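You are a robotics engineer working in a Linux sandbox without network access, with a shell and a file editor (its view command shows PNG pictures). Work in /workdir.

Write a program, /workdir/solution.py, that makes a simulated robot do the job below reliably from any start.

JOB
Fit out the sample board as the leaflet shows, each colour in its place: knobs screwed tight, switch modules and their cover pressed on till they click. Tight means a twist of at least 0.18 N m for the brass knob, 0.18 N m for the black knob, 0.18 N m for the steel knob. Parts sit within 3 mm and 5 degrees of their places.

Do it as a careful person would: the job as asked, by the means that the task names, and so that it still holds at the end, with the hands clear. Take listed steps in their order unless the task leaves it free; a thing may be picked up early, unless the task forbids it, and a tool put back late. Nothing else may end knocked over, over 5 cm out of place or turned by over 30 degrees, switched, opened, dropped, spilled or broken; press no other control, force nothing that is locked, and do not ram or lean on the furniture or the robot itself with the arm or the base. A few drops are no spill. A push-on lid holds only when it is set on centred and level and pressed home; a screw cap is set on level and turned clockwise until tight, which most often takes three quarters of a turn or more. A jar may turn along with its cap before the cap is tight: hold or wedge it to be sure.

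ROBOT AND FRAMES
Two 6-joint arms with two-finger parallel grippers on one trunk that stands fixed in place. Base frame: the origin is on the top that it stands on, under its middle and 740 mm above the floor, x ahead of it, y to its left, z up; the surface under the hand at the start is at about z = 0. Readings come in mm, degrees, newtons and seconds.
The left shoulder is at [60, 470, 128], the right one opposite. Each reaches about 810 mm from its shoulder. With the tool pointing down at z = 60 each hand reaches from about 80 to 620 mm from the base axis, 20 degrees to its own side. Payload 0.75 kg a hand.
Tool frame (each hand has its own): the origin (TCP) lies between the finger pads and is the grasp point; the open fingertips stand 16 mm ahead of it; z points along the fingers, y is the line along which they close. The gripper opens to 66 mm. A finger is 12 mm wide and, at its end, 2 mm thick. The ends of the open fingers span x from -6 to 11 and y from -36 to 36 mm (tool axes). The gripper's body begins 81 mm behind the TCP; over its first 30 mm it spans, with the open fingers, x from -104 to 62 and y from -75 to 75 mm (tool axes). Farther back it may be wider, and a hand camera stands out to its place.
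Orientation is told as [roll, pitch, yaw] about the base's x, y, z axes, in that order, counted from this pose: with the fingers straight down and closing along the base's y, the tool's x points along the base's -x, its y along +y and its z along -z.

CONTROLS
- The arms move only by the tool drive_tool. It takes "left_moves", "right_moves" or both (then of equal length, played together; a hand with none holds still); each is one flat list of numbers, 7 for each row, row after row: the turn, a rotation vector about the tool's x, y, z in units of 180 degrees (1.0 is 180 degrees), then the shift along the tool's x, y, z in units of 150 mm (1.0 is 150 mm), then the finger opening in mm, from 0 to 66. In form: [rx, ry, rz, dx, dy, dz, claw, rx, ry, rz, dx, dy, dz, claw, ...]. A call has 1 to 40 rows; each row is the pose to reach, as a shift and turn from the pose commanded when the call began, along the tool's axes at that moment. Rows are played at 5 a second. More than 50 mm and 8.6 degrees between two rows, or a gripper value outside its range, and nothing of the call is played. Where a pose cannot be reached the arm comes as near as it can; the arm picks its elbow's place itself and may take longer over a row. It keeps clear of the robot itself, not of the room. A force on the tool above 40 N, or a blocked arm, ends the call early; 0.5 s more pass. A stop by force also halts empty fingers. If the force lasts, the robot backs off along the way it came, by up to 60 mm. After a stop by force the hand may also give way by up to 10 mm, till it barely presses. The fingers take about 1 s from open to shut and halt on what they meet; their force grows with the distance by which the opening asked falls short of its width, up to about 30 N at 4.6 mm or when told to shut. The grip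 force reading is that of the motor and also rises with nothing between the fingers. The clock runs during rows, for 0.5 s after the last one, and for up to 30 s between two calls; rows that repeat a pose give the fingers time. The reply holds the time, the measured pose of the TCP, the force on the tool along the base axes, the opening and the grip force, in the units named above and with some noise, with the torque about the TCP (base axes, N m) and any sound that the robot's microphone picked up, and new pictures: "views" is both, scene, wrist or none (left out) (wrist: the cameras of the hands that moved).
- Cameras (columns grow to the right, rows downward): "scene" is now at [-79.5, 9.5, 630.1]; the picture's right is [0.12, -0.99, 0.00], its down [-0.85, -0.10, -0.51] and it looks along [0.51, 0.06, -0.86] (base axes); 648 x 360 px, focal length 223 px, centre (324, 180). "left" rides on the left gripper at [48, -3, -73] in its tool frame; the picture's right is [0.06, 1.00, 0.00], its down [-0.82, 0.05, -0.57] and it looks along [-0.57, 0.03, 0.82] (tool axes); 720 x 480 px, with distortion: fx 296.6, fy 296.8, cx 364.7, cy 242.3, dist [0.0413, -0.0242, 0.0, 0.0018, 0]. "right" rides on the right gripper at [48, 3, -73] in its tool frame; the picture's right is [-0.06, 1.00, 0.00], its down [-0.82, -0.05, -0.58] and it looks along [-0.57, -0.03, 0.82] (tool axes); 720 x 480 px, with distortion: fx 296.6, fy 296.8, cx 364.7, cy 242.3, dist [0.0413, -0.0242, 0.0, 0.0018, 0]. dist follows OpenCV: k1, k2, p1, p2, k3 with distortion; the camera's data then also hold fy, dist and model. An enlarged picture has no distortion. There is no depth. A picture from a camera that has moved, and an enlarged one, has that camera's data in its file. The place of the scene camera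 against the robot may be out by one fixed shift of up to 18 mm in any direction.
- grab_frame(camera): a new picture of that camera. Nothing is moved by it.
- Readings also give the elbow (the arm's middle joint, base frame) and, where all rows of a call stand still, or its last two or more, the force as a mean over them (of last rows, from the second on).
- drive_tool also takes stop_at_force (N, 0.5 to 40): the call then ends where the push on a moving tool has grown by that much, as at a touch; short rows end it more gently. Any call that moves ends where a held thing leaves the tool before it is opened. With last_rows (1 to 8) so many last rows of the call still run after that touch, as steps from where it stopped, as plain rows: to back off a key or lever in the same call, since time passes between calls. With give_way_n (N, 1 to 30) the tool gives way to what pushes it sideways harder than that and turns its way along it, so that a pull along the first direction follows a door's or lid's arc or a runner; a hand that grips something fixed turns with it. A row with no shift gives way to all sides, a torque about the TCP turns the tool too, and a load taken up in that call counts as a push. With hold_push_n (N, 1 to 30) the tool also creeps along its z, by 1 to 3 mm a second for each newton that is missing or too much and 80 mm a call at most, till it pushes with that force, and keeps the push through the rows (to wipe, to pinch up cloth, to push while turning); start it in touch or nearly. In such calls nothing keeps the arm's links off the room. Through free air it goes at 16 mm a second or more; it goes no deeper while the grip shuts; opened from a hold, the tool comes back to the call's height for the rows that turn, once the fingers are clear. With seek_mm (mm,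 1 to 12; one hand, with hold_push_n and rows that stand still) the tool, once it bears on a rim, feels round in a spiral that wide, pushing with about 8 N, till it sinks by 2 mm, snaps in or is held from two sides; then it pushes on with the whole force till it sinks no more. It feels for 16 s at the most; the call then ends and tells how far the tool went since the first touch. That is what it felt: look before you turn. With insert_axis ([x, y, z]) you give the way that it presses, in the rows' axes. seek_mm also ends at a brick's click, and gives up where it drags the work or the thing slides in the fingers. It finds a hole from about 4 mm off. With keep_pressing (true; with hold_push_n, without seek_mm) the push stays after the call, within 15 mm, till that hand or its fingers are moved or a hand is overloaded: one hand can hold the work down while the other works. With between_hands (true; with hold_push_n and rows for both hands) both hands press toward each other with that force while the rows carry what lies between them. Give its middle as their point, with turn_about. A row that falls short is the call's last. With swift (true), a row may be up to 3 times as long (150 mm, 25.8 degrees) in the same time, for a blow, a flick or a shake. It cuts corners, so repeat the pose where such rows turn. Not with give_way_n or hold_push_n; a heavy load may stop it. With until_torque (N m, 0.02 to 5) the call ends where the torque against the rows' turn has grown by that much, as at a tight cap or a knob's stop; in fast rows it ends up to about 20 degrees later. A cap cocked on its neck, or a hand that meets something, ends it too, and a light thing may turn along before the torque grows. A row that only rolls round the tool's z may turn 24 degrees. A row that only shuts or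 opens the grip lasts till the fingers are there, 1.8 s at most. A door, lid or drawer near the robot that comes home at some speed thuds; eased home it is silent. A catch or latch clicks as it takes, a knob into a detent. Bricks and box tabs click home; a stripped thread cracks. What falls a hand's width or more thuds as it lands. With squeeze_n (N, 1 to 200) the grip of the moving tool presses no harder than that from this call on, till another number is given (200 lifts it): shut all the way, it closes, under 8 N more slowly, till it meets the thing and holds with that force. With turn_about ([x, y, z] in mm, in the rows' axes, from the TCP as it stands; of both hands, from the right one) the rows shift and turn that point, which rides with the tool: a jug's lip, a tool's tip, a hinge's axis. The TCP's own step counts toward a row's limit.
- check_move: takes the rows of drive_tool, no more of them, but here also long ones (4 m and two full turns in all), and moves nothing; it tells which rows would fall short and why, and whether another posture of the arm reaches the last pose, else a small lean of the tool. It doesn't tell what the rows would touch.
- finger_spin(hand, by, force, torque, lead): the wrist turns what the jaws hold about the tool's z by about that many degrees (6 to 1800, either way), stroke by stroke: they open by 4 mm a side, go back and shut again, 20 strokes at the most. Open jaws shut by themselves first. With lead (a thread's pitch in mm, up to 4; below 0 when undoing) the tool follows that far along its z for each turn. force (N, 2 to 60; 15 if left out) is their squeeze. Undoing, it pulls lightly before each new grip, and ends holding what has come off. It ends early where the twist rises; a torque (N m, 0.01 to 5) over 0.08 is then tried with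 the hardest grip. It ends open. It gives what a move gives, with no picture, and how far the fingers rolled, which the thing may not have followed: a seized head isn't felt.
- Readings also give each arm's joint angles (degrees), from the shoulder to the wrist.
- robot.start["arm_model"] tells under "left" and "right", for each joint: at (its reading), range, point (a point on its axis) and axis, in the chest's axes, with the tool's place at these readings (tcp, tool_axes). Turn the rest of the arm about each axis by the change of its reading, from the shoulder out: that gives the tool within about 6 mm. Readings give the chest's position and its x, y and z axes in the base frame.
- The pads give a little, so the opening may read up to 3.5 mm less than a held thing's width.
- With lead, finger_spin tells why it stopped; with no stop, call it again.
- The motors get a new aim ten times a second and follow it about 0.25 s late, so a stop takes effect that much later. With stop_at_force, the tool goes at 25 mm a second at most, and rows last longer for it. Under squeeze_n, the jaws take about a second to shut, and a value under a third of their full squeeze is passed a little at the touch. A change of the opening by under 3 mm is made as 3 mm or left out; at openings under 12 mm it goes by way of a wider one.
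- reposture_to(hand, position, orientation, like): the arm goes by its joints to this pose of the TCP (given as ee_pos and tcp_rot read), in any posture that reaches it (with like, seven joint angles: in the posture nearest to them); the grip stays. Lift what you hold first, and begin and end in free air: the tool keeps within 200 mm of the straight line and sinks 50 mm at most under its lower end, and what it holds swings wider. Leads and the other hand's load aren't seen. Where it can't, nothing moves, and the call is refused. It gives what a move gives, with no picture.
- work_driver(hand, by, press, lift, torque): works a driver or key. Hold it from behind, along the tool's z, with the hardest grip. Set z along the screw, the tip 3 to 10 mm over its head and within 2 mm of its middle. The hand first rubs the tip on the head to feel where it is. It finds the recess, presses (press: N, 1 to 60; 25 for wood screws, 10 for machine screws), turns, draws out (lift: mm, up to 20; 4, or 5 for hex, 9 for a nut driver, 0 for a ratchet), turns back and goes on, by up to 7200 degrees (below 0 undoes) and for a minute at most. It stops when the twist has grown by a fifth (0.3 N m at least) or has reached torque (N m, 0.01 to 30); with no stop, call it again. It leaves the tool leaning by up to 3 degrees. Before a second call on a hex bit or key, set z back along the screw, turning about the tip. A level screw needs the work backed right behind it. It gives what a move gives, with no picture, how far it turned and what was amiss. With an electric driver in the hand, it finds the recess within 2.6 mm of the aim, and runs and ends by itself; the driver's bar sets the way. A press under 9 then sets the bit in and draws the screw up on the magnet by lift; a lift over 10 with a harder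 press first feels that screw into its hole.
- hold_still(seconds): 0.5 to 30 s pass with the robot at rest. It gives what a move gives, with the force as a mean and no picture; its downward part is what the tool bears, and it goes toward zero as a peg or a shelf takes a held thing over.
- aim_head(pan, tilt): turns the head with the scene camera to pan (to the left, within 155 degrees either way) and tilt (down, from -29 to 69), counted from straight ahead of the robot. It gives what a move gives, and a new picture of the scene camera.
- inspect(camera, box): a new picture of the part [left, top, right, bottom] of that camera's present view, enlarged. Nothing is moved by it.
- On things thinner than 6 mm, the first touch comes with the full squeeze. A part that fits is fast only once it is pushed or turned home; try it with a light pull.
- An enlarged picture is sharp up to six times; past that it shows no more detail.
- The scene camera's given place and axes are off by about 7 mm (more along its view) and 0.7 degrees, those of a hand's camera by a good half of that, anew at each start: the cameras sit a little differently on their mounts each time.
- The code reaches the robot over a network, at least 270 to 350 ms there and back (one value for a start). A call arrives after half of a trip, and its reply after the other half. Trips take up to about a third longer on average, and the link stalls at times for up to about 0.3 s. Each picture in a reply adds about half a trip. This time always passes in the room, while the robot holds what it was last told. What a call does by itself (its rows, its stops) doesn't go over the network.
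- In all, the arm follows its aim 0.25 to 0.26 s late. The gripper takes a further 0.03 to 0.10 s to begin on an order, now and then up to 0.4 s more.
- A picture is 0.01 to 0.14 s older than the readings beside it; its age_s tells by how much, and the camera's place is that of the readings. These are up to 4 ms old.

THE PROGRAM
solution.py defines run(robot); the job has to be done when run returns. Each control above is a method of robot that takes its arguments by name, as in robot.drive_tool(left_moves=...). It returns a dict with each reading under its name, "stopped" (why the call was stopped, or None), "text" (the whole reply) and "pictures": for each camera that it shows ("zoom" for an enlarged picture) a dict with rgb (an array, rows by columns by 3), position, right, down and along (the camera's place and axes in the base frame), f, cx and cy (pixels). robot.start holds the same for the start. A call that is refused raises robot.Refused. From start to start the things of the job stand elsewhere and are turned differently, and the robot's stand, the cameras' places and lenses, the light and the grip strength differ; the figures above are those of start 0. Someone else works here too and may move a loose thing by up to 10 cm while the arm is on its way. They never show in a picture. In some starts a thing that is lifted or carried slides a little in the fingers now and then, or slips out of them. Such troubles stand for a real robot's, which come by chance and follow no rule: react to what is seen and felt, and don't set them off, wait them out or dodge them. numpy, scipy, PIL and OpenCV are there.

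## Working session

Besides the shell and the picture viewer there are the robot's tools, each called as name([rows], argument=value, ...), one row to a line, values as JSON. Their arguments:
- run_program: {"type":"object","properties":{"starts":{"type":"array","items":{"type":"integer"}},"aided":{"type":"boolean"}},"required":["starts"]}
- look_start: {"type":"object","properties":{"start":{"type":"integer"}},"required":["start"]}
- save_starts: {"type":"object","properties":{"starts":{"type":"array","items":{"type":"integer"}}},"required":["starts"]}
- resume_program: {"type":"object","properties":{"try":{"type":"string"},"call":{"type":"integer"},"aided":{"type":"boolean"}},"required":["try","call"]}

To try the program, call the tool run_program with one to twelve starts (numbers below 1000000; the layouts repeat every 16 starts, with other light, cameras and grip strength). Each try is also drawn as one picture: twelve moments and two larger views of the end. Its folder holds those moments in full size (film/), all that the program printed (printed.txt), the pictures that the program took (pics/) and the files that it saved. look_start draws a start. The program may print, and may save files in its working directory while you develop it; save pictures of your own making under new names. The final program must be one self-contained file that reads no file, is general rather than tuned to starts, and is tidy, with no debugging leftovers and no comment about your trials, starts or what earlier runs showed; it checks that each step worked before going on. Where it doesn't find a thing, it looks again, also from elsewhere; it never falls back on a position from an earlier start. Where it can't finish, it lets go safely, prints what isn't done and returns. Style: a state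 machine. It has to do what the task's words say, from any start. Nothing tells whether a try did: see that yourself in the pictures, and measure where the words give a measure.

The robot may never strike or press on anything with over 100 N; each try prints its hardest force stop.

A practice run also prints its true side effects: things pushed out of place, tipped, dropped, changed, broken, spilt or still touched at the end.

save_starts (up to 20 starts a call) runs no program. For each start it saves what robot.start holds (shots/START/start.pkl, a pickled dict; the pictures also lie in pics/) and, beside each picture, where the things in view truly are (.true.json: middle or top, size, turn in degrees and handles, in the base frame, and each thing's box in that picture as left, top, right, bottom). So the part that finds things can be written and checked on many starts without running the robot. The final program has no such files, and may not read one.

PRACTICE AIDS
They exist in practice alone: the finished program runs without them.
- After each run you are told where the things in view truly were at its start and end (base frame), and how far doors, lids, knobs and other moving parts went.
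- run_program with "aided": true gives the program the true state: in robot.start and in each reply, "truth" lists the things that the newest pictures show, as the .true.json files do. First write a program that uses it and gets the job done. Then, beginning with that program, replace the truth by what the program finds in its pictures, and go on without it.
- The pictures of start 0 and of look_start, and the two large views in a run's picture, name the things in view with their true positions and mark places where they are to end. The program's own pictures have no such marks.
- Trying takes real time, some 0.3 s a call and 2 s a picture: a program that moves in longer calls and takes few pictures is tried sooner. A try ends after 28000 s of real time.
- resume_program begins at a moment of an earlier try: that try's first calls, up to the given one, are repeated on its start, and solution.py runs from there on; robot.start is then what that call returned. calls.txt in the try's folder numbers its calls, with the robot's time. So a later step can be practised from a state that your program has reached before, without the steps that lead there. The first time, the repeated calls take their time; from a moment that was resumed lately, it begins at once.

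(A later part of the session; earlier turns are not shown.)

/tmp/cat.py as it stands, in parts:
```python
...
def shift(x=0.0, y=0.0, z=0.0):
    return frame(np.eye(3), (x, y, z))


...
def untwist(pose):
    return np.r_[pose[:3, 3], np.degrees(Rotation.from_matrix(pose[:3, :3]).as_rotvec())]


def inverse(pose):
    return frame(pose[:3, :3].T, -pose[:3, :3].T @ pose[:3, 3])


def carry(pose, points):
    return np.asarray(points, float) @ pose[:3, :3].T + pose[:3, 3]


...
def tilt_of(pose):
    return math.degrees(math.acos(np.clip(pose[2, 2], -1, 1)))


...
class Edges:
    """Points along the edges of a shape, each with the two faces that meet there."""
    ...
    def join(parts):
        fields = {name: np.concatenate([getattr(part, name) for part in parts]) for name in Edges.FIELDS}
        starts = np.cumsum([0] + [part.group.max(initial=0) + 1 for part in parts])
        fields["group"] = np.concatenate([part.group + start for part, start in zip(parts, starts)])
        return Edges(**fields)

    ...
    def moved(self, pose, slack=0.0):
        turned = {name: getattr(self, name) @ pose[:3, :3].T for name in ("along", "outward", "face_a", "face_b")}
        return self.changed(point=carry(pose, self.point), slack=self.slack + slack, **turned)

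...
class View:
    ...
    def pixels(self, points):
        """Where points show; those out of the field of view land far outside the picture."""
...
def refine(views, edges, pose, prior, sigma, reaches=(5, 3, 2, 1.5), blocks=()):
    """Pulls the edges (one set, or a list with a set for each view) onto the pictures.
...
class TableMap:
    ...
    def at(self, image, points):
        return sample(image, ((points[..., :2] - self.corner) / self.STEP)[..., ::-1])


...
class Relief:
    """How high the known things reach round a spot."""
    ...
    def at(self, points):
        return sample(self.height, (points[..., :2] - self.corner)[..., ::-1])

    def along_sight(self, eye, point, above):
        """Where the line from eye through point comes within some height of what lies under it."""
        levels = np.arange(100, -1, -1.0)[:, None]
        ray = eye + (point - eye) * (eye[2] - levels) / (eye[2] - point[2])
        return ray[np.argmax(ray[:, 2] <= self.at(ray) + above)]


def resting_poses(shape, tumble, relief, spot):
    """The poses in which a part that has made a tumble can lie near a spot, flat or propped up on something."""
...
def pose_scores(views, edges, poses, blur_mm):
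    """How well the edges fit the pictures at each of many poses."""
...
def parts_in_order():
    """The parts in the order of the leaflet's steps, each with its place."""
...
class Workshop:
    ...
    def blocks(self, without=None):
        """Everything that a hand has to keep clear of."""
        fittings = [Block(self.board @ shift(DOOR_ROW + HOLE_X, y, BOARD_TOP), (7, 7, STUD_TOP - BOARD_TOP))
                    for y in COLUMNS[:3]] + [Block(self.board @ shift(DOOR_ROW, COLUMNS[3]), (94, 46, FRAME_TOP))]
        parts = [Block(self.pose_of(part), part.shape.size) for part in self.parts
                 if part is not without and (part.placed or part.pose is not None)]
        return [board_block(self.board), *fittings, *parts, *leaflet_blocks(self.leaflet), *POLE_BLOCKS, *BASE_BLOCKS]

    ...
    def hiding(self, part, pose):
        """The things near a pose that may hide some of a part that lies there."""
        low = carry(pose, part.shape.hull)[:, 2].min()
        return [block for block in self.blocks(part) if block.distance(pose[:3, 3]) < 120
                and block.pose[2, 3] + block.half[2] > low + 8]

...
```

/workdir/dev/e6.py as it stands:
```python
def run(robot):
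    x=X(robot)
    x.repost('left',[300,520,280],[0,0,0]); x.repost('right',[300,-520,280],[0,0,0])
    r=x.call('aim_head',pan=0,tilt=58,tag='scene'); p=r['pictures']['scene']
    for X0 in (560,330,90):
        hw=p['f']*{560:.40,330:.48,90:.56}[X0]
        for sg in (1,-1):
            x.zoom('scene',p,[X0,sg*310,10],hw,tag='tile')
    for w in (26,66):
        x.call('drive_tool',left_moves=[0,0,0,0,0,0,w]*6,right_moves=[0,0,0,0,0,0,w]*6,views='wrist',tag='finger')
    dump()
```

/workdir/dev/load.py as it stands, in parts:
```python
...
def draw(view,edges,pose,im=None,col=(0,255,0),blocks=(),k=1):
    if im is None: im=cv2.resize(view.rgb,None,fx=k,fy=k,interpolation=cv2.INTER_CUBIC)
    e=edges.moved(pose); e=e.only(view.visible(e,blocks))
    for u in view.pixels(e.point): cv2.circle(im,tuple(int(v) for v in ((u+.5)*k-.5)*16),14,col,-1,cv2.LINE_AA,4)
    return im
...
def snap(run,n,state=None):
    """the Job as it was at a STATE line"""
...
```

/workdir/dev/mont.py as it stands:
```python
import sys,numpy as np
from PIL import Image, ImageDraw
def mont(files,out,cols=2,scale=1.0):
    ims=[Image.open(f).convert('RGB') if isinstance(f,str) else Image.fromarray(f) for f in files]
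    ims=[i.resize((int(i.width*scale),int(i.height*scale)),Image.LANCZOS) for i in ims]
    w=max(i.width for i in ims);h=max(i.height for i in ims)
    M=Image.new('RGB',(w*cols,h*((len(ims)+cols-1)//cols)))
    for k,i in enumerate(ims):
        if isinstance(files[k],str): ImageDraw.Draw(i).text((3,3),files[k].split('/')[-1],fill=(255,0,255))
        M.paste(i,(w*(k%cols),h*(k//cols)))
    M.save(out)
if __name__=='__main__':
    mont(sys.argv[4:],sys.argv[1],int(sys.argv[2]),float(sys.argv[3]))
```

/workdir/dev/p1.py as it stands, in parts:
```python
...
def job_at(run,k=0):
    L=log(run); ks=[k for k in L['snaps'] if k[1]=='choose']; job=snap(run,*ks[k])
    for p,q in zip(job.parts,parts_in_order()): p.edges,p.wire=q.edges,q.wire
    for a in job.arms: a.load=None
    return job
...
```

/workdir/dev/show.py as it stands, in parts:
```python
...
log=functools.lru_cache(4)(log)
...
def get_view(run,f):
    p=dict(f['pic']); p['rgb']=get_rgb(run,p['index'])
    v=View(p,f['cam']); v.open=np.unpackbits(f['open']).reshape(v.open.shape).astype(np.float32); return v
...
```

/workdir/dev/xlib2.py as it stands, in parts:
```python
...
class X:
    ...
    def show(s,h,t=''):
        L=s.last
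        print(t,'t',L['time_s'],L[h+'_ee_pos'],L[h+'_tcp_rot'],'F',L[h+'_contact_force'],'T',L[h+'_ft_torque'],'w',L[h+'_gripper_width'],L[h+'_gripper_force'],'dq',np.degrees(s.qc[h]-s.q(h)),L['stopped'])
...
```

```bash
cd /workdir; ctx(){ n=$(grep -n "SETBACK $2" runs/021_start$1/trace.txt | head -1 | cut -d: -f1); echo "=== $1 $2"; sed -n "$((n-$3)),$((n+$4))p" runs/021_start$1/trace.txt | grep -v settle | cut -c1-175; }; ctx 44 insert 50 3; ctx 44 choose 6 40
```

```text
=== 44 insert
 682  1298   travel left short -17.96 1 None None
 685  1309   see steel knob [-0.99 1.41 -0.43 -0.06 0.14 0.05] 0.97 0.89 57
 688  1313   see steel knob [0.33 0.23 -0.45 0.04 0.10 -0.08] 0.93 0.86 55
 688  1313 STATE take steel knob
 691  1320   grip 25.50 32.90
 694  1323   held change [0.39 0.03 -0.03 0.01 0.12 0.00] 0.93 0.80 56
 694  1323 STATE bring steel knob
 694  1323   travel left short -2.00 3 130 45
 697  1333   held change [0.06 0.00 -0.08 0.01 0.09 -0.00] 0.93 0.82 56
 697  1333   board [-0.01 0.21 -0.46 0.14 0.00 -0.04] 0.93 332 [0.04 0.08 0.07 0.05 0.09 0.03]
 697  1333 STATE insert steel knob
 700  1336   held change [-0.01 0.01 0.00 0.00 0.04 0.00] 0.92 0.79 55
 700  1336   board [0.01 0.08 -0.25 -0.03 -0.02 0.05] 0.94 303 [0.05 0.08 0.07 0.05 0.10 0.03]
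 707  1350   lower 45.93 miss [1.57 -0.44 0.00 -0.29 -0.15 0.21] [1.80 -0.60 5.10]
 708  1351   circle 0.00 height 45.91 miss [0.78 0.66 0.00 0.11 0.05 0.31] [1.00 -0.30 -1.20]
 710  1360   pull 1.50 47.52 1.42 0.03 [-2.10 1.70 -0.90]
 711  1361   pull 3.00 47.52 2.31 0.03 [-3.40 3.30 -1.60]
 712  1363   pull 5.00 47.52 2.72 0.03 [-0.60 2.50 -1.10]
 716  1374   held change [-0.46 -0.03 0.30 -0.02 5.53 0.00] 0.68 0.54 41
 716  1374   board [0.19 0.10 0.00 0.04 -0.05 0.07] 0.95 304 [0.05 0.08 0.07 0.05 0.09 0.03]
 721  1384   lower 45.63 miss [-0.93 -0.36 -0.00 0.07 -0.00 -0.26] [4.70 -5.40 -0.70]
 722  1389   circle 1.20 height 44.80 miss [2.08 0.85 0.00 0.27 -0.00 0.04] [-2.70 6.40 1.80]
 724  1397   pull 1.50 41.89 1.30 0.04 [-1.00 0.30 -0.20]
 725  1399   pull 3.00 41.89 2.23 0.04 [2.10 -3.30 -1.50]
 726  1401   pull 5.00 41.89 5.60 0.04 [-3.60 5.50 -2.30]
 730  1412   held change [-1.44 0.03 0.17 0.01 5.90 0.00] 0.84 0.71 51
 730  1412   board [-0.34 0.03 0.11 -0.01 0.00 0.01] 0.96 328 [0.05 0.08 0.07 0.05 0.09 0.03]
 734  1420   lower 45.26 miss [-0.92 0.31 -0.01 0.08 0.10 -0.17] [3.10 -3.00 -0.50]
 735  1425   circle 2.40 height 43.93 miss [1.57 0.22 0.01 0.17 -0.10 0.03] [-0.60 3.80 1.20]
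 737  1433   pull 1.50 45.12 0.85 0.07 [2.50 -3.00 2.50]
 738  1435   pull 3.00 45.12 3.51 0.07 [-2.60 3.80 -1.30]
 739  1437   pull 5.00 45.12 3.60 0.07 [-0.80 2.10 -1.50]
 740  1439 SETBACK insert the steel knob does not go in
 740  1439 STATE recover steel knob
 741  1441 STATE set_down steel knob
 741  1441   travel left short -9.00 1 None None
=== 44 choose
 875  1880   board [-0.82 0.14 -1.38 0.31 0.29 -0.06] 0.89 414 [0.12 0.05 0.10 0.07 0.08 0.04]
 875  1880   sits steel knob [-0.60 -0.79 1.29 1.41 -0.59 -0.00] 0.76 0.61 45
 875  1880 STATE look_over steel knob
 875  1880   travel right short -20.70 1 None None
 883  1887 survey board still [-0.08 -0.10 0.18 -0.03 0.03 -0.07] 0.84
 883  1887 STATE choose steel knob
 883  1887 SETBACK choose the far switch module cannot be reached
 883  1887 STATE recover far switch module
 883  1887 STATE choose far switch module
 883  1887 STATE search far switch module
 890  1887 survey board still [-0.10 -0.10 0.19 -0.04 0.04 -0.07] 0.84
 895  1887   leads [662.00 -280.00] [758.00 -318.00] [654.28 -277.95] [758.00 -350.00] [758.00 -418.00]
 895  1887 STATE examine far switch module
 895  1887   travel right short -25.01 1 None None
 898  1912   travel right short -1.63 1 None None
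 901  1918   travel right short -2.67 1 None None
 904  1924      fallen 0 [655.94 -278.14 -0.13] 1 0.99 0.86 399 -0.31
 904  1924      fallen 0 [655.84 -278.10 -0.07] 1 0.99 0.86 397 -0.25
 904  1924      fallen 0 [656.01 -278.05 -0.09] 1 0.99 0.86 398 -0.33
 904  1924      fallen 0 [656.00 -277.96 -0.30] 1 0.99 0.86 397 -0.52
 904  1924      fallen 85 [669.25 -268.25 13.82] 99 0.65 0.36 265 -5.77
 904  1924      fallen 85 [665.66 -268.27 10.43] 80 0.62 0.48 258 -1.68
 904  1924      fallen 85 [668.56 -266.50 13.28] 100 0.59 0.29 251 -6.20
 904  1924      fallen 85 [669.88 -266.03 14.61] 104 0.71 0.35 303 -6.91
 904  1924      fallen 86 [638.39 -282.26 17.45] 95 0.71 0.60 311 2.59
 904  1924      fallen 86 [638.68 -281.87 16.95] 95 0.75 0.63 324 1.96
 904  1924      fallen 86 [638.74 -281.95 16.86] 95 0.72 0.60 312 1.92
 904  1924      fallen 86 [639.22 -279.78 14.89] 96 0.62 0.48 251 0.66
 904  1924      fallen 180 [656.56 -281.11 25.95] 169 0.62 0.45 244 -3.48
 904  1924      fallen 180 [651.09 -276.53 29.78] 169 0.62 0.47 275 -0.05
 904  1924      fallen 180 [654.43 -276.29 30.90] 170 0.64 0.50 280 1.22
 904  1924      fallen 180 [656.24 -281.08 26.37] 170 0.61 0.47 241 -2.85
 904  1924   examined [664.35 -280.94 18.00] -> [655.80 -278.09 13.20] yaw 106.85 tilt 1.02 0.99 0.86 397
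 904  1924 STATE choose far switch module
 904  1924 SETBACK choose the far switch module cannot be reached
 904  1924 STATE recover far switch module
 908  1938 STATE choose far switch module
 908  1938 STATE search far switch module
 908  1938   travel right short -16.45 1 None None
 916  1942 survey board still [-0.09 -0.10 0.18 -0.03 0.04 -0.07] 0.84
 921  1942   leads [662.00 -280.00] [758.00 -318.00] [656.00 -277.96] [758.00 -350.00] [758.00 -418.00]
 921  1942 STATE examine far switch module
 921  1942   travel right short -24.97 1 None None
 924  1960   travel right short -1.35 1 None None
 927  1966   travel right short -2.66 1 None None
 930  1972      fallen 0 [655.77 -278.30 -0.10] 1 0.98 0.85 394 -0.33
 930  1972      fallen 0 [655.64 -278.30 -0.03] 1 0.98 0.85 395 -0.27
```

```bash
cd /workdir/dev; python3 - <<'E'
from show import *
from p1 import job_at
def dump(run,a,b,side):
    L=log(run); arm=job_at(run).arms[side=='right']
    for c in L['calls']:
        if a<=c['n']<=b and c['call']=='drive_tool':
            arm.link.last=c; m=np.array(c['args'][side+'_moves']).reshape(-1,7)[-1]
            print(c['n'],round(c['time_s']),'rows',len(c['args'][side+'_moves'])//7,'last',m[3:6]*150,m[:3]*180,'j',arm.joints,'J',np.array(c[side+'_joint angles'])[[1,3,5]],'F',arm.force,[l[:100] for l in c['text'].split('\n') if l and not l.startswith(('left_','right_','chest','head','time_s','truth'))])
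dump('021_start37',410,419,'left'); print(); dump('021_start38',820,837,'left')
E
```

```text
410 694 rows 22 last [-109.89 -293.06  -25.3 ] [-0.23  0.31  0.95] j [-55.39  56.91  24.85   1.01  96.86 -56.55] J [57.1 24.4 97.1] F [-2.7  4.1 -0.6] ["left joints allow a turn about the tool's z of: [230.0, -110.0]"]
411 695 rows 2 last [0. 0. 0.] [0. 0. 0.] j [-55.4   56.98  24.72   1.02  96.92 -56.55] J [57.2 24.4 97.1] F [-2.1  4.1 -0.6] ["left joints allow a turn about the tool's z of: [230.0, -110.0]"]
413 697 rows 5 last [-2.   -4.45  9.72] [ 0.21 -0.13  0.04] j [-55.39  60.8   19.03   1.02  98.79 -56.62] J [61.6 17.4 99.7] F [-1.4  1.5 -1. ] ["left joints allow a turn about the tool's z of: [230.0, -110.0]"]
414 698 rows 2 last [0. 0. 0.] [0. 0. 0.] j [-55.4   60.92  18.8    1.02  98.9  -56.62] J [61.6 17.4 99.7] F [-1.6  2.  -0.7] ["left joints allow a turn about the tool's z of: [230.0, -110.0]"]
416 701 rows 4 last [-1.26 -2.48  0.15] [ 0.55 -0.36  0.02] j [-55.41  60.87  21.76   1.1   96.3  -56.58] J [61.2 21.2 96.6] F [ 3.2 -3.7 -1.7] ["left joints allow a turn about the tool's z of: [230.0, -110.0]"]
417 702 rows 5 last [ 0.55  0.45 -0.99] [-0.16  0.11  0.01] j [-55.46  60.45  19.78   1.11  97.97 -56.67] J [60.6 19.4 98.2] F [-1.7  2.2 -1.3] ["left joints allow a turn about the tool's z of: [230.0, -110.0]"]
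418 705 rows 7 last [ 0.37  0.86 -7.33] [ 0.58 -0.38  0.03] j [-55.48  59.76  21.85   1.07  96.73 -56.63] J [59.7 21.9 96.7] F [ 1.5 -2.9  0.4] ["left joints allow a turn about the tool's z of: [230.0, -110.0]"]
419 707 rows 7 last [-2.98  2.11  3.75] [-0.02 -0.02 -0.33] j [-55.47  58.83  22.76   1.02  96.31 -56.62] J [58.8 22.8 96.3] F [-1.5  2.7 -1.2] ["left joints allow a turn about the tool's z of: [230.0, -110.0]"]

820 1575 rows 1 last [ 1.65 -1.69 -6.99] [-0.2   0.68 -0.93] j [-55.95  51.47  38.27  -1.1   90.54 149.14] J [51.5 38.2 90.6] F [ 2.2 -2.4 -0.5] ["left joints allow a turn about the tool's z of: [20.0, -320.0]"]
821 1578 rows 1 last [0. 0. 0.] [0. 0. 0.] j [-55.95  51.47  38.25  -1.1   90.55 149.04] J [51.5 38.2 90.6] F [ 2.1 -1.9 -0.5] ["left joints allow a turn about the tool's z of: [20.0, -320.0]"]
822 1584 rows 15 last [0. 0. 0.] [ 0.    0.   61.06] j [ -55.89   51.46   38.81   -1.12   90.4  -149.09] J [51.4 38.8 90.3] F [-0.7 -0.6 -0.3] ["left joints allow a turn about the tool's z of: [320.0, -20.0]"]
823 1597 rows 4 last [-0.45 -3.35 -2.01] [ 0.03  0.42 -0.61] j [ -55.67   51.29   38.82   -1.25   89.92 -149.96] J [51.4 38.7 89.9] F [ 2.8 -4.3  0.7] ["left joints allow a turn about the tool's z of: [320.0, -20.0]"]
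824 1602 rows 4 last [3.14 4.62 5.6 ] [-0.22 -0.35  0.56] j [ -55.8    51.31   38.58   -1.25   90.14 -150.  ] J [51.3 38.7 90. ] F [-1.8  3.7 -0.3] ["left joints allow a turn about the tool's z of: [320.0, -20.0]"]
825 1616 rows 2 last [0. 0. 0.] [0. 0. 0.] j [ -55.87   51.38   38.44   -1.35   90.04 -150.16] J [51.4 38.4 90. ] F [-1.4  1.2 -0.2] ["left joints allow a turn about the tool's z of: [320.0, -20.0]"]
826 1656 rows 38 last [0. 0. 0.] [  0.  -0. -60.] j [-55.83  52.08  37.21  -1.18  90.94 149.04] J [51.9 37.5 90.7] F [-1.7  1.5  0.8] ["left joints allow a turn about the tool's z of: [20.0, -320.0]"]
827 1683 rows 1 last [ 2.15 -1.81 -4.73] [-0.    0.39 -0.86] j [-55.83  52.08  37.2   -1.18  90.95 149.24] J [52.  37.3 90.9] F [ 0.9 -0.3 -1.5] ["left joints allow a turn about the tool's z of: [20.0, -320.0]"]
828 1691 rows 1 last [0. 0. 0.] [0. 0. 0.] j [-55.83  52.02  37.37  -1.17  90.61 149.25] J [51.9 37.6 90.5] F [ 0.6 -0.6  0.1] ["left joints allow a turn about the tool's z of: [20.0, -320.0]"]
829 1718 rows 15 last [0. 0. 0.] [-0.  -0.  60.9] j [ -55.83   51.85   36.88   -1.17   91.26 -149.35] J [51.8 36.9 91.2] F [-2.3  4.6 -0.9] ["left joints allow a turn about the tool's z of: [320.0, -20.0]"]
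830 1719 rows 4 last [-0.68  1.37 -6.92] [ 0.14  0.64 -0.25] j [ -55.84   51.88   37.05   -1.27   90.88 -149.96] J [51.8 37.2 90.7] F [ 3.5 -5.4  0.1] ["left joints allow a turn about the tool's z of: [320.0, -20.0]"]
831 1721 rows 4 last [-2.67 -1.41  0.48] [-0.11 -0.22 -0.26] j [ -55.81   50.69   39.55   -1.3    89.7  -150.  ] J [50.7 39.5 89.7] F [ 2.5 -5.3  0.4] ["left joints allow a turn about the tool's z of: [320.0, -20.0]"]
832 1723 rows 4 last [ 2.07 -1.47 10.33] [-0.29 -0.5  -0.01] j [ -55.79   50.85   38.87   -1.32   89.99 -149.98] J [50.8 39.  89.8] F [-3.6  5.6 -1. ] ["left joints allow a turn about the tool's z of: [320.0, -20.0]"]
833 1725 rows 4 last [3.03 3.71 1.52] [-0.03 -0.03  0.47] j [ -55.85   51.46   38.02   -1.32   90.23 -150.05] J [51.4 38.1 90.1] F [-0.4  2.  -1.1] ["left joints allow a turn about the tool's z of: [320.0, -20.0]"]
834 1726 rows 4 last [-6.98 -1.6   7.45] [-0.74 -1.31 -0.5 ] j [ -55.86   51.79   38.41   -1.36   91.04 -150.08] J [51.8 38.4 91. ] F [-2.6  3.3 -0.9] ["left joints allow a turn about the tool's z of: [320.0, -20.0]"]
835 1728 rows 5 last [  6.12  -3.14 -25.22] [1.72 3.   0.05] j [ -55.78   51.36   37.49   -1.32   90.06 -150.09] J [51.4 37.4 90.1] F [ 2.9 -4.5 -0.4] ["left joints allow a turn about the tool's z of: [320.0, -20.0]"]
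836 1730 rows 4 last [-4.09  7.11 23.79] [-1.54 -2.66  0.4 ] j [ -55.8    51.45   39.15   -1.33   89.7  -150.08] J [51.4 39.3 89.5] F [ 1.9 -2.3  0.9] ["left joints allow a turn about the tool's z of: [320.0, -20.0]"]
837 1732 rows 4 last [ 1.61 -0.65 -3.82] [0.25 0.44 0.03] j [ -55.81   51.65   38.41   -1.31   90.47 -150.11] J [51.7 38.4 90.4] F [-0.2  1.8 -0.3] ["left joints allow a turn about the tool's z of: [320.0, -20.0]"]
```

```bash
cd /workdir/dev; cat > s2.py <<'E'
from show import *
rows=[]; kn=[]
for d in sorted(glob.glob('/workdir/runs/02[01]*/log.pkl')):
    run=d.split('/')[-2]; L=pickle.load(open(d,'rb')); C={c['n']:c for c in L['calls']}; T=open(d.replace('log.pkl','trace.txt')).read().split('\n'); st=None
    for i,l in enumerate(T):
        w=l.replace('[',' ').replace(']',' ').split()
        if len(w)<3 or not w[0].isdigit(): continue
        if w[2]=='STATE': st=w[3]; part=' '.join(w[4:])
        c=C.get(int(w[0]))
        if not c or c['call']!='drive_tool': continue
        side='left' if 'left_moves' in c['args'] else 'right'; el=c[side+'_joint angles'][3]
        if w[2]=='settle' and int(w[3])>0: rows.append((el,np.hypot(float(w[4]),float(w[5])),abs(float(w[6]))))
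        if w[2]=='circle' and 'knob' in part and 'pull' in T[i+1]+T[i+2] and 'circle' not in T[i+1] and run.startswith('021'):
            nxt=[x for x in T[i+1:i+8] if 'pull' in x]; ok=any('STATE check' in x for x in T[i+1:i+6])
            kn.append((run[-2:],part[:5],round(el),float(w[5]),round(np.hypot(float(w[7]),float(w[8])),1),float(nxt[0].split()[4]),ok))
R=np.array(rows)
for a,b in ((0,25),(25,30),(30,35),(35,40),(40,50),(50,70),(70,180)):
    r=R[(R[:,0]>=a)&(R[:,0]<b)]; print(a,b,len(r),np.percentile(r[:,1],[50,90,99]),np.percentile(r[:,2],[50,90,99]))
for k in kn: print(*k,end=' | ')
E
python3 s2.py
```

```text
0 25 3 [0.58 0.64 0.65] [ 2.03 11.55 13.69]
25 30 14 [0.85 1.7  2.01] [1.31 3.01 4.22]
30 35 72 [1.19 2.24 4.06] [1.47 4.04 6.25]
35 40 95 [1.1  2.19 4.17] [1.09 4.2  7.27]
40 50 84 [1.11 2.46 4.82] [1.25 3.93 7.2 ]
50 70 529 [0.94 1.93 3.03] [0.74 2.42 4.16]
70 180 951 [0.86 1.69 2.85] [0.64 1.74 3.17]
32 brass 90 43.79 0.1 43.09 True | 32 black 70 44.1 0.9 43.81 True | 32 steel 34 44.68 1.9 43.82 True | 33 brass 89 44.46 0.7 43.44 True | 33 black 68 43.44 0.4 42.78 True | 34 brass 84 43.39 0.4 43.0 True | 34 black 56 44.56 1.1 44.05 True | 34 steel 95 43.89 0.3 43.56 True | 37 brass 91 43.72 0.3 43.42 True | 37 black 72 44.86 0.2 44.48 True | 37 steel 39 46.55 0.1 46.22 True | 38 brass 90 45.09 0.3 44.99 False | 38 brass 90 44.01 0.2 43.71 True | 38 black 71 44.15 0.7 43.76 True | 38 steel 37 43.53 0.2 43.03 True | 41 brass 78 43.32 0.8 42.91 True | 41 black 52 44.9 0.4 44.53 True | 41 steel 64 44.7 0.0 43.87 True | 44 brass 90 43.59 0.3 43.2 True | 44 black 70 45.34 1.1 45.04 True | 44 steel 33 45.91 1.0 47.52 False | 44 steel 31 44.8 2.2 41.89 False | 44 steel 30 43.93 1.6 45.12 False | 44 steel 45 43.97 0.5 43.66 True | 45 brass 90 43.51 0.1 43.19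 True | 45 black 71 44.52 0.7 44.12 True | 45 steel 36 44.05 0.5 43.34 True | 46 brass 67 43.77 0.5 43.45 True | 46 black 27 44.62 0.4 44.33 True | 46 steel 80 43.59 0.2 43.35 True | 47 brass 107 43.79 0.3 43.14 True | 47 black 89 43.65 0.3 42.86 True | 47 steel 63 43.44 0.4 42.87 True | 
```

```bash
cd /workdir; grep "SETBACK\|STATE ex\|examined\|leads\|CHOOSE\|  see \|refused" runs/021_start46/trace.txt | awk '/blue door/{f=1} /brass knob/{f=0} f' | cut -c1-150; grep -h "examined" runs/021*/trace.txt | grep -v "6[56].\... -2[78]" | cut -c1-140
```

```text
 274   474 CHOOSE blue door left 10.92 180 (0 0) 66.00 False
 277   488   see blue door [-0.76 -0.94 1.89 0.07 0.04 0.15] 0.98 0.97 119
 280   492   see blue door [-0.20 0.14 0.02 0.06 0.03 0.02] 0.97 0.97 118
 322   562 CHOOSE white door left 22.78 0 (0 0) 66.00 [285.80 -24.15 41.00 0.00 0.00 -0.12]
 325   576   see white door [-1.63 -0.30 1.23 0.05 0.04 -0.01] 0.98 0.98 119
 328   580   see white door [0.09 0.15 -0.23 0.09 0.02 -0.03] 0.98 0.98 120
 347   617 CHOOSE white door right 0.00 0 (0 0) 66.00 False
 350   624   see white door [0.67 -1.03 0.28 -0.03 0.16 0.11] 0.97 0.97 112
 353   628   see white door [0.27 0.07 0.07 0.10 -0.06 -0.00] 0.98 0.98 103
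 360   642 SETBACK bring the right arm was stopped: stopped in row 8 (right hand): the held thing left the tool; the commanded pose is now the measure
 376   653   leads [390.00 -12.00] [758.00 546.00] [394.06 -22.55] [632.00 554.00] [758.00 -450.00]
 376   653 STATE examine white door
 385   681   examined [379.79 -11.76 33.00] -> [369.00 -10.74 40.00] yaw 177.11 tilt 6.55 0.67 0.47 389
 386   681 CHOOSE white door right 12.66 0 (0 0) 66.00 False
 389   693   see white door [-0.38 0.23 4.82 0.80 1.44 0.25] 0.72 0.69 75
 390   693   refused right 11.38 0 (0 0)
 391   693   refused right 17.38 0 (0 0)
 392   693 CHOOSE white door right 20.77 0 (0 0) 66.00 False
 395   703   see white door [0.82 -0.39 1.02 -7.40 0.64 0.10] 0.66 0.64 89
 395   703 SETBACK approach a pose is out of the right hand's reach
 401   717 CHOOSE white door left 20.60 0 (0 0) 66.00 [286.25 -24.19 41.00 0.00 0.00 0.00]
 404   725   see white door [-2.16 1.23 -0.01 -1.45 -0.31 -0.01] 0.68 0.64 79
 407   729   see white door [1.34 0.44 2.77 -13.39 0.80 -0.01] 0.93 0.93 114
 426   769 CHOOSE white door right 0.00 0 (0 0) 66.00 False
 429   777   see white door [0.62 -1.01 0.35 -0.02 0.10 -0.01] 0.99 0.99 113
 432   781   see white door [0.19 0.11 0.02 0.08 0.04 -0.05] 1.00 1.00 102
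 472   844 CHOOSE green door right 38.90 0 (0 20) 66.00 [287.11 -25.29 41.00 0.00 0.00 -0.04]
 475   861   see green door [0.79 0.59 -0.49 -0.01 -0.03 0.03] 0.98 0.94 120
 478   865   see green door [0.09 0.28 0.08 0.09 -0.03 -0.05] 0.97 0.89 114
 496   899 CHOOSE green door right 0.00 0 (0 0) 66.00 False
 499   903   see green door [-0.02 -0.32 0.38 -0.09 0.35 -0.02] 1.00 0.98 116
 502   907   see green door [-0.11 0.12 -0.22 -0.03 0.03 -0.03] 0.96 0.95 96
 127   240   examined [327.62 95.14 41.00] -> [327.27 94.94 38.08] yaw -1.13 tilt 0.45 0.94 0.92 443
1156  2559   examined [379.00 72.07 59.00] -> [386.79 69.01 53.09] yaw 140.78 tilt 39.79 0.98 0.98 228
1203  2652   examined [375.55 84.94 61.00] -> [379.24 86.21 51.26] yaw 7.15 tilt 1.05 1.00 0.99 231
1232  2707   examined [375.55 84.94 61.00] -> [379.42 86.82 50.88] yaw -3.18 tilt 5.76 1.00 1.00 232
1261  2762   examined [375.55 84.94 61.00] -> [382.90 82.02 52.88] yaw 159.02 tilt 39.38 1.00 0.99 232
 569  1038   examined [148.73 212.69 18.00] -> [151.67 213.41 12.28] yaw -14.50 tilt 2.44 1.00 0.97 232
 127   228   examined [101.81 32.40 14.00] -> [99.24 31.27 10.45] yaw 0.80 tilt 0.55 1.00 0.98 189
  95   166   examined [210.69 -84.83 14.00] -> [208.28 -84.31 10.38] yaw 5.89 tilt 0.70 0.96 0.93 470
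 104   186   examined [406.83 -282.70 14.00] -> [407.17 -282.78 10.84] yaw 32.88 tilt 0.48 0.97 0.94 463
 385   681   examined [379.79 -11.76 33.00] -> [369.00 -10.74 40.00] yaw 177.11 tilt 6.55 0.67 0.47 389
 156   282   examined [184.48 -256.42 14.00] -> [195.27 -261.29 9.01] yaw 70.10 tilt 2.88 0.89 0.70 435
```

```bash
cd /workdir; grep "fallen" runs/021_start46/trace.txt | head -4; grep "SETBACK\|examined" runs/021_start46/trace.txt | head -3 | cut -c1-120; cd dev; cat > showf.py <<'E'
"""showf.py RUN N : the views of an examine, cropped"""
from show import *
run,n=sys.argv[1],int(sys.argv[2]); L=log(run); ims=[]
for f in L['fits']:
    if f['n']==n and f['tag']=='fallen':
        v=get_view(run,f); e=Edges(**f['edges']); at=v.pixels(carry(f['pose'],e.point)); c=at.mean(0); r=max(np.ptp(at,axis=0).max()*.8,50); k=360/(2*r)
        im=draw(v,e,f['pose'],None,(255,0,255),(),k); im=np.pad(im,((400,400),(400,400),(0,0))); c=(c*k).astype(int)+400
        ims.append(im[c[1]-180:c[1]+180,c[0]-180:c[0]+180])
cv2.imwrite('/tmp/show.png',np.hstack(ims)[...,::-1])
for c in L['calls']:
    if n-4<c['n']<=n:
        for t in c.get('truth') or []:
            if t['name'].split()[0] in f['part'] and t['name'].split()[1] in f['part']: print(c['n'],{k:t[k] for k in('name','centre','yaw','tilt') if k in t})
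E
python3 showf.py 021_start46 385
```

```text
 104   186      fallen 0 [407.21 -282.71 0.84] 0 0.97 0.94 463 0.63
 104   186      fallen 0 [407.15 -282.77 0.92] 0 0.97 0.94 452 0.76
 104   186      fallen 0 [407.15 -282.83 0.96] 0 0.97 0.94 452 0.86
 104   186      fallen 0 [407.26 -282.73 0.87] 1 0.97 0.94 460 0.66
  79   150 SETBACK bring the right arm was stopped: stopped in row 12 (right hand): the held thing left the tool; the co
 104   186   examined [406.83 -282.70 14.00] -> [407.17 -282.78 10.84] yaw 32.88 tilt 0.48 0.97 0.94 463
 360   642 SETBACK bring the right arm was stopped: stopped in row 8 (right hand): the held thing left the tool; the com
382 {'name': 'switch module', 'centre': [297.0, -538.0, 14.0], 'yaw': 128.0, 'tilt': 0}
382 {'name': 'switch module', 'centre': [425.0, -456.0, 14.0], 'yaw': -78.0, 'tilt': 0}
383 {'name': 'switch module', 'centre': [297.0, -538.0, 14.0], 'yaw': 128.0, 'tilt': 0}
383 {'name': 'switch module', 'centre': [425.0, -456.0, 14.0], 'yaw': -78.0, 'tilt': 0}
384 {'name': 'switch module', 'centre': [297.0, -538.0, 14.0], 'yaw': 128.0, 'tilt': 0}
384 {'name': 'switch module', 'centre': [425.0, -456.0, 14.0], 'yaw': -78.0, 'tilt': 0}
385 {'name': 'switch module', 'centre': [297.0, -538.0, 14.0], 'yaw': 128.0, 'tilt': 0}
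385 {'name': 'switch module', 'centre': [425.0, -456.0, 14.0], 'yaw': -78.0, 'tilt': 0}
```

View /tmp/show.png

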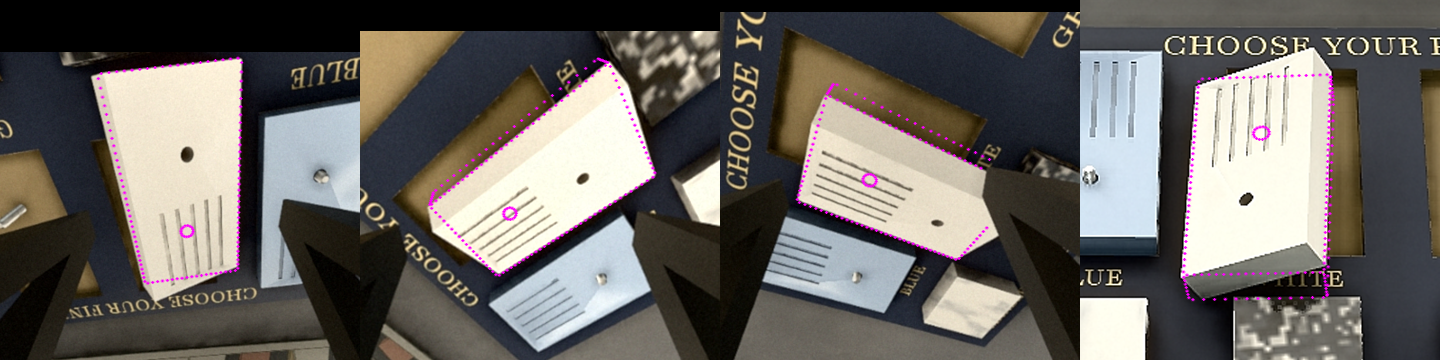

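```bash
cd /workdir/dev; cat > f1.py <<'E'
from show import *
import load
def case(run,n):
    L=log(run); k=[k for k in L['snaps'] if k[1]=='examine' and k[0]<n][-1]; job=snap(run,*k)
    for p,q in zip(job.parts,parts_in_order()): p.edges,p.wire=q.edges,q.wire
    F=[f for f in L['fits'] if f['n']==n and f['tag']=='fallen']; views=[get_view(run,f) for f in F]
    eye,spot,_=job.leads[0]; part=job.part; relief=Relief(spot,job.board,job.blocks(part)[1:]); spot=relief.along_sight(eye,spot,0.7*part.shape.height)
    return job,part,views,relief,spot,job.hiding(part,shift(*spot[:2],spot[2]-part.shape.height/2))
if __name__=='__main__':
    run='021_start46'; job,part,views,relief,spot,blocks=case(run,385)
    P=pickle.loads(log(run)['snaps'][407,'take'])['parts'][5]['pose']; print(untwist(P),tilt_of(P))
    r=refine(views,part.wire.moved(np.eye(4),.4),P,P,[3,3,3,6,6,6],(4,3,2,1.5),blocks); P=r.pose; print(untwist(P),tilt_of(P),r.support,r.strength)
    t=time.time(); poses=resting_poses(part.shape,np.eye(4),relief,spot); print(len(poses),time.time()-t)
    H=part.shape.hull; d=np.linalg.norm(H@poses[:,:3,:3].transpose(0,2,1)+poses[:,None,:3,3]-carry(P,H),axis=2).max(1)
    sc=np.concatenate([pose_scores(views,part.wire,s,2.5) for s in np.array_split(poses,1+len(poses)//3000)]); print(time.time()-t)
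    for i in np.argsort(d)[:5]: print('near',d[i],sc[i],(sc>sc[i]).sum())
    print('true',[pose_scores(views,part.wire,P[None],b) for b in (2.5,1.8,1.2,.8)],'best',sc.max())
    W=[f for f in log(run)['fits'] if f['n']==385][0]['pose']; print('wrong',[pose_scores(views,part.wire,W[None],b) for b in (2.5,1.8,1.2,.8)])
    hull=carry(P@part.shape.middle,(H-part.shape.middle[:3,3])*[.8,.8,1]); print('gap',(hull[:,2]-relief.at(hull)).min())
E
python3 f1.py
```

```text
[368.41 -13.43  40.65 -27.92   0.84  -2.53] 27.931636551667374
[368.85 -14.02  40.67 -28.71   0.76  -2.66] 28.71858543469415 0.9648562300319489 0.85495865
23244 3.392847776412964
4.795678615570068
near 9.396816178823782 0.6101365439887703 62
near 10.653631391606838 0.44115341119669005 398
near 12.393666801818334 0.6266263607573632 51
near 13.674297365415628 0.5358365865563569 157
near 13.76606731467037 0.8201477673864384 5
true [array([1.19]), array([1.53]), array([2.01]), array([2.43])] best 0.8485712911800185
wrong [array([1.]), array([1.2]), array([1.44]), array([1.63])]
gap 1.619870799771796
```

```bash
cd /workdir/dev; cat > s3.py <<'E'
from show import *
import collections
D=collections.defaultdict(list)
for d in sorted(glob.glob(f'/workdir/runs/{sys.argv[1]}*/log.pkl')):
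    L=pickle.load(open(d,'rb'))
    for f in L['fits']:
        if f['tag']=='held' and 'knob' in f['part']:
            c=[c for c in L['calls'] if c['n']<=f['n'] and 'left_ee_pos' in c][-1]; side='left' if abs(np.array(c['left_ee_pos'])-f['pose'][:3,3]).sum()<abs(np.array(c['right_ee_pos'])-f['pose'][:3,3]).sum() else 'right'
            held=inverse(f['cam']@inverse(L['arms'][side=='right'][0]))@f['pose']; D[f['part']].append(round(math.degrees(math.asin(held[0,2])),1))
for k,v in D.items(): print(k,*v)
E
python3 s3.py 021; cd ..; for s in 32 33 34 37 38 41 44 45 46 47; do grep -h "twists" runs/021_start$s/trace.txt | awk '{gsub(/[\[\]]/,""); m=0; for(i=4;i<=NF-4;i++) if($i>m) m=$i; printf "%s(%d) ", m, NF-7} END{printf "| "}'; done
```

```text
brass knob 0.1 0.1 0.2 0.0 -0.0 -0.1 -0.1 -0.2 -0.1 -0.3 -0.4 -0.4 -0.3 -0.4 -0.4 -0.4 -0.1 -0.2 -0.1 -0.1 -0.1 -0.1 -0.2 -0.4 -0.4 -0.2 -0.2 -0.1 -0.1 -0.3 -0.3
black knob 3.7 6.2 6.3 0.4 3.2 3.1 0.1 3.1 3.2 3.2 3.3 3.5 3.7 0.2 0.4 0.4 3.2 3.5 5.9 4.0 4.2 4.4 2.3 2.4 2.5 5.0 7.1 7.2 0.4 0.6 0.7
steel knob 0.0 0.1 0.1 -0.3 -0.3 -0.4 -0.7 -0.6 -0.0 0.0 0.0 -0.0 -0.1 -0.1 0.0 -0.1 -0.2 -0.1 -0.2 -0.3 -5.8 -11.7 -15.6 0.2 -0.0 -0.0 19.9 19.8 0.1 0.0 -0.0 -0.3 -0.4 -0.4 -0.4 -0.2 0.1 -0.1 -0.2
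0.30(9) 0.26(9) 0.27(11) | 0.25(18) 0.28(6) | 0.26(11) 0.27(11) 0.28(12) | 0.27(18) 0.26(18) 0.29(17) | 0.28(17) 0.31(18) 0.29(14) | 0.29(11) 0.25(18) 0.26(18) | 0.29(10) 0.29(9) 0.29(9) | 0.28(9) 0.32(9) 0.32(8) | 0.27(14) 0.29(18) 0.35(12) | 0.27(18) 0.30(8) 0.27(18) | 
```

```bash
cd /workdir/dev; cat > s4.py <<'E'
from show import *
ims=[]
def tilt(L,f):
    c=[c for c in L['calls'] if c['n']<=f['n'] and 'left_ee_pos' in c][-1]; side='left' if abs(np.array(c['left_ee_pos'])-f['pose'][:3,3]).sum()<abs(np.array(c['right_ee_pos'])-f['pose'][:3,3]).sum() else 'right'
    held=inverse(f['cam']@inverse(L['arms'][side=='right'][0]))@f['pose']; return math.degrees(math.asin(held[0,2]))
for d in sorted(glob.glob('/workdir/runs/021*/log.pkl')):
    run=d.split('/')[-2]; L=log(run); got=set()
    for f in L['fits']:
        if f['tag']=='held' and 'knob' in f['part'] and f['part'] not in got and abs(tilt(L,f))>(5.8 if 'black' in f['part'] else 11):
            got.add(f['part']); v=get_view(run,f); v.open[:]=1; k=3
            if 'black' in f['part']: v.rgb=(255*(v.rgb/255.)**.5).astype(np.uint8)
            im=draw(v,Edges(**f['edges']),f['pose'],None,(255,0,255),(),k); c=(v.pixels(carry(f['pose'],[[0,0,18]]))[0]*k).astype(int)
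            im=im[c[1]-230:c[1]+210,c[0]-220:c[0]+220].copy(); cv2.putText(im,f"{run[-2:]} {f['n']} {tilt(L,f):.0f}",(5,20),0,.7,(255,255,0),2); ims.append(im)
ims+=[ims[0]*0]*(-len(ims)%3)
cv2.imwrite('/tmp/show.png',np.vstack([np.hstack(ims[i:i+3]) for i in range(0,len(ims),3)])[...,::-1])
E
python3 s4.py
```

```text
(no output)
```

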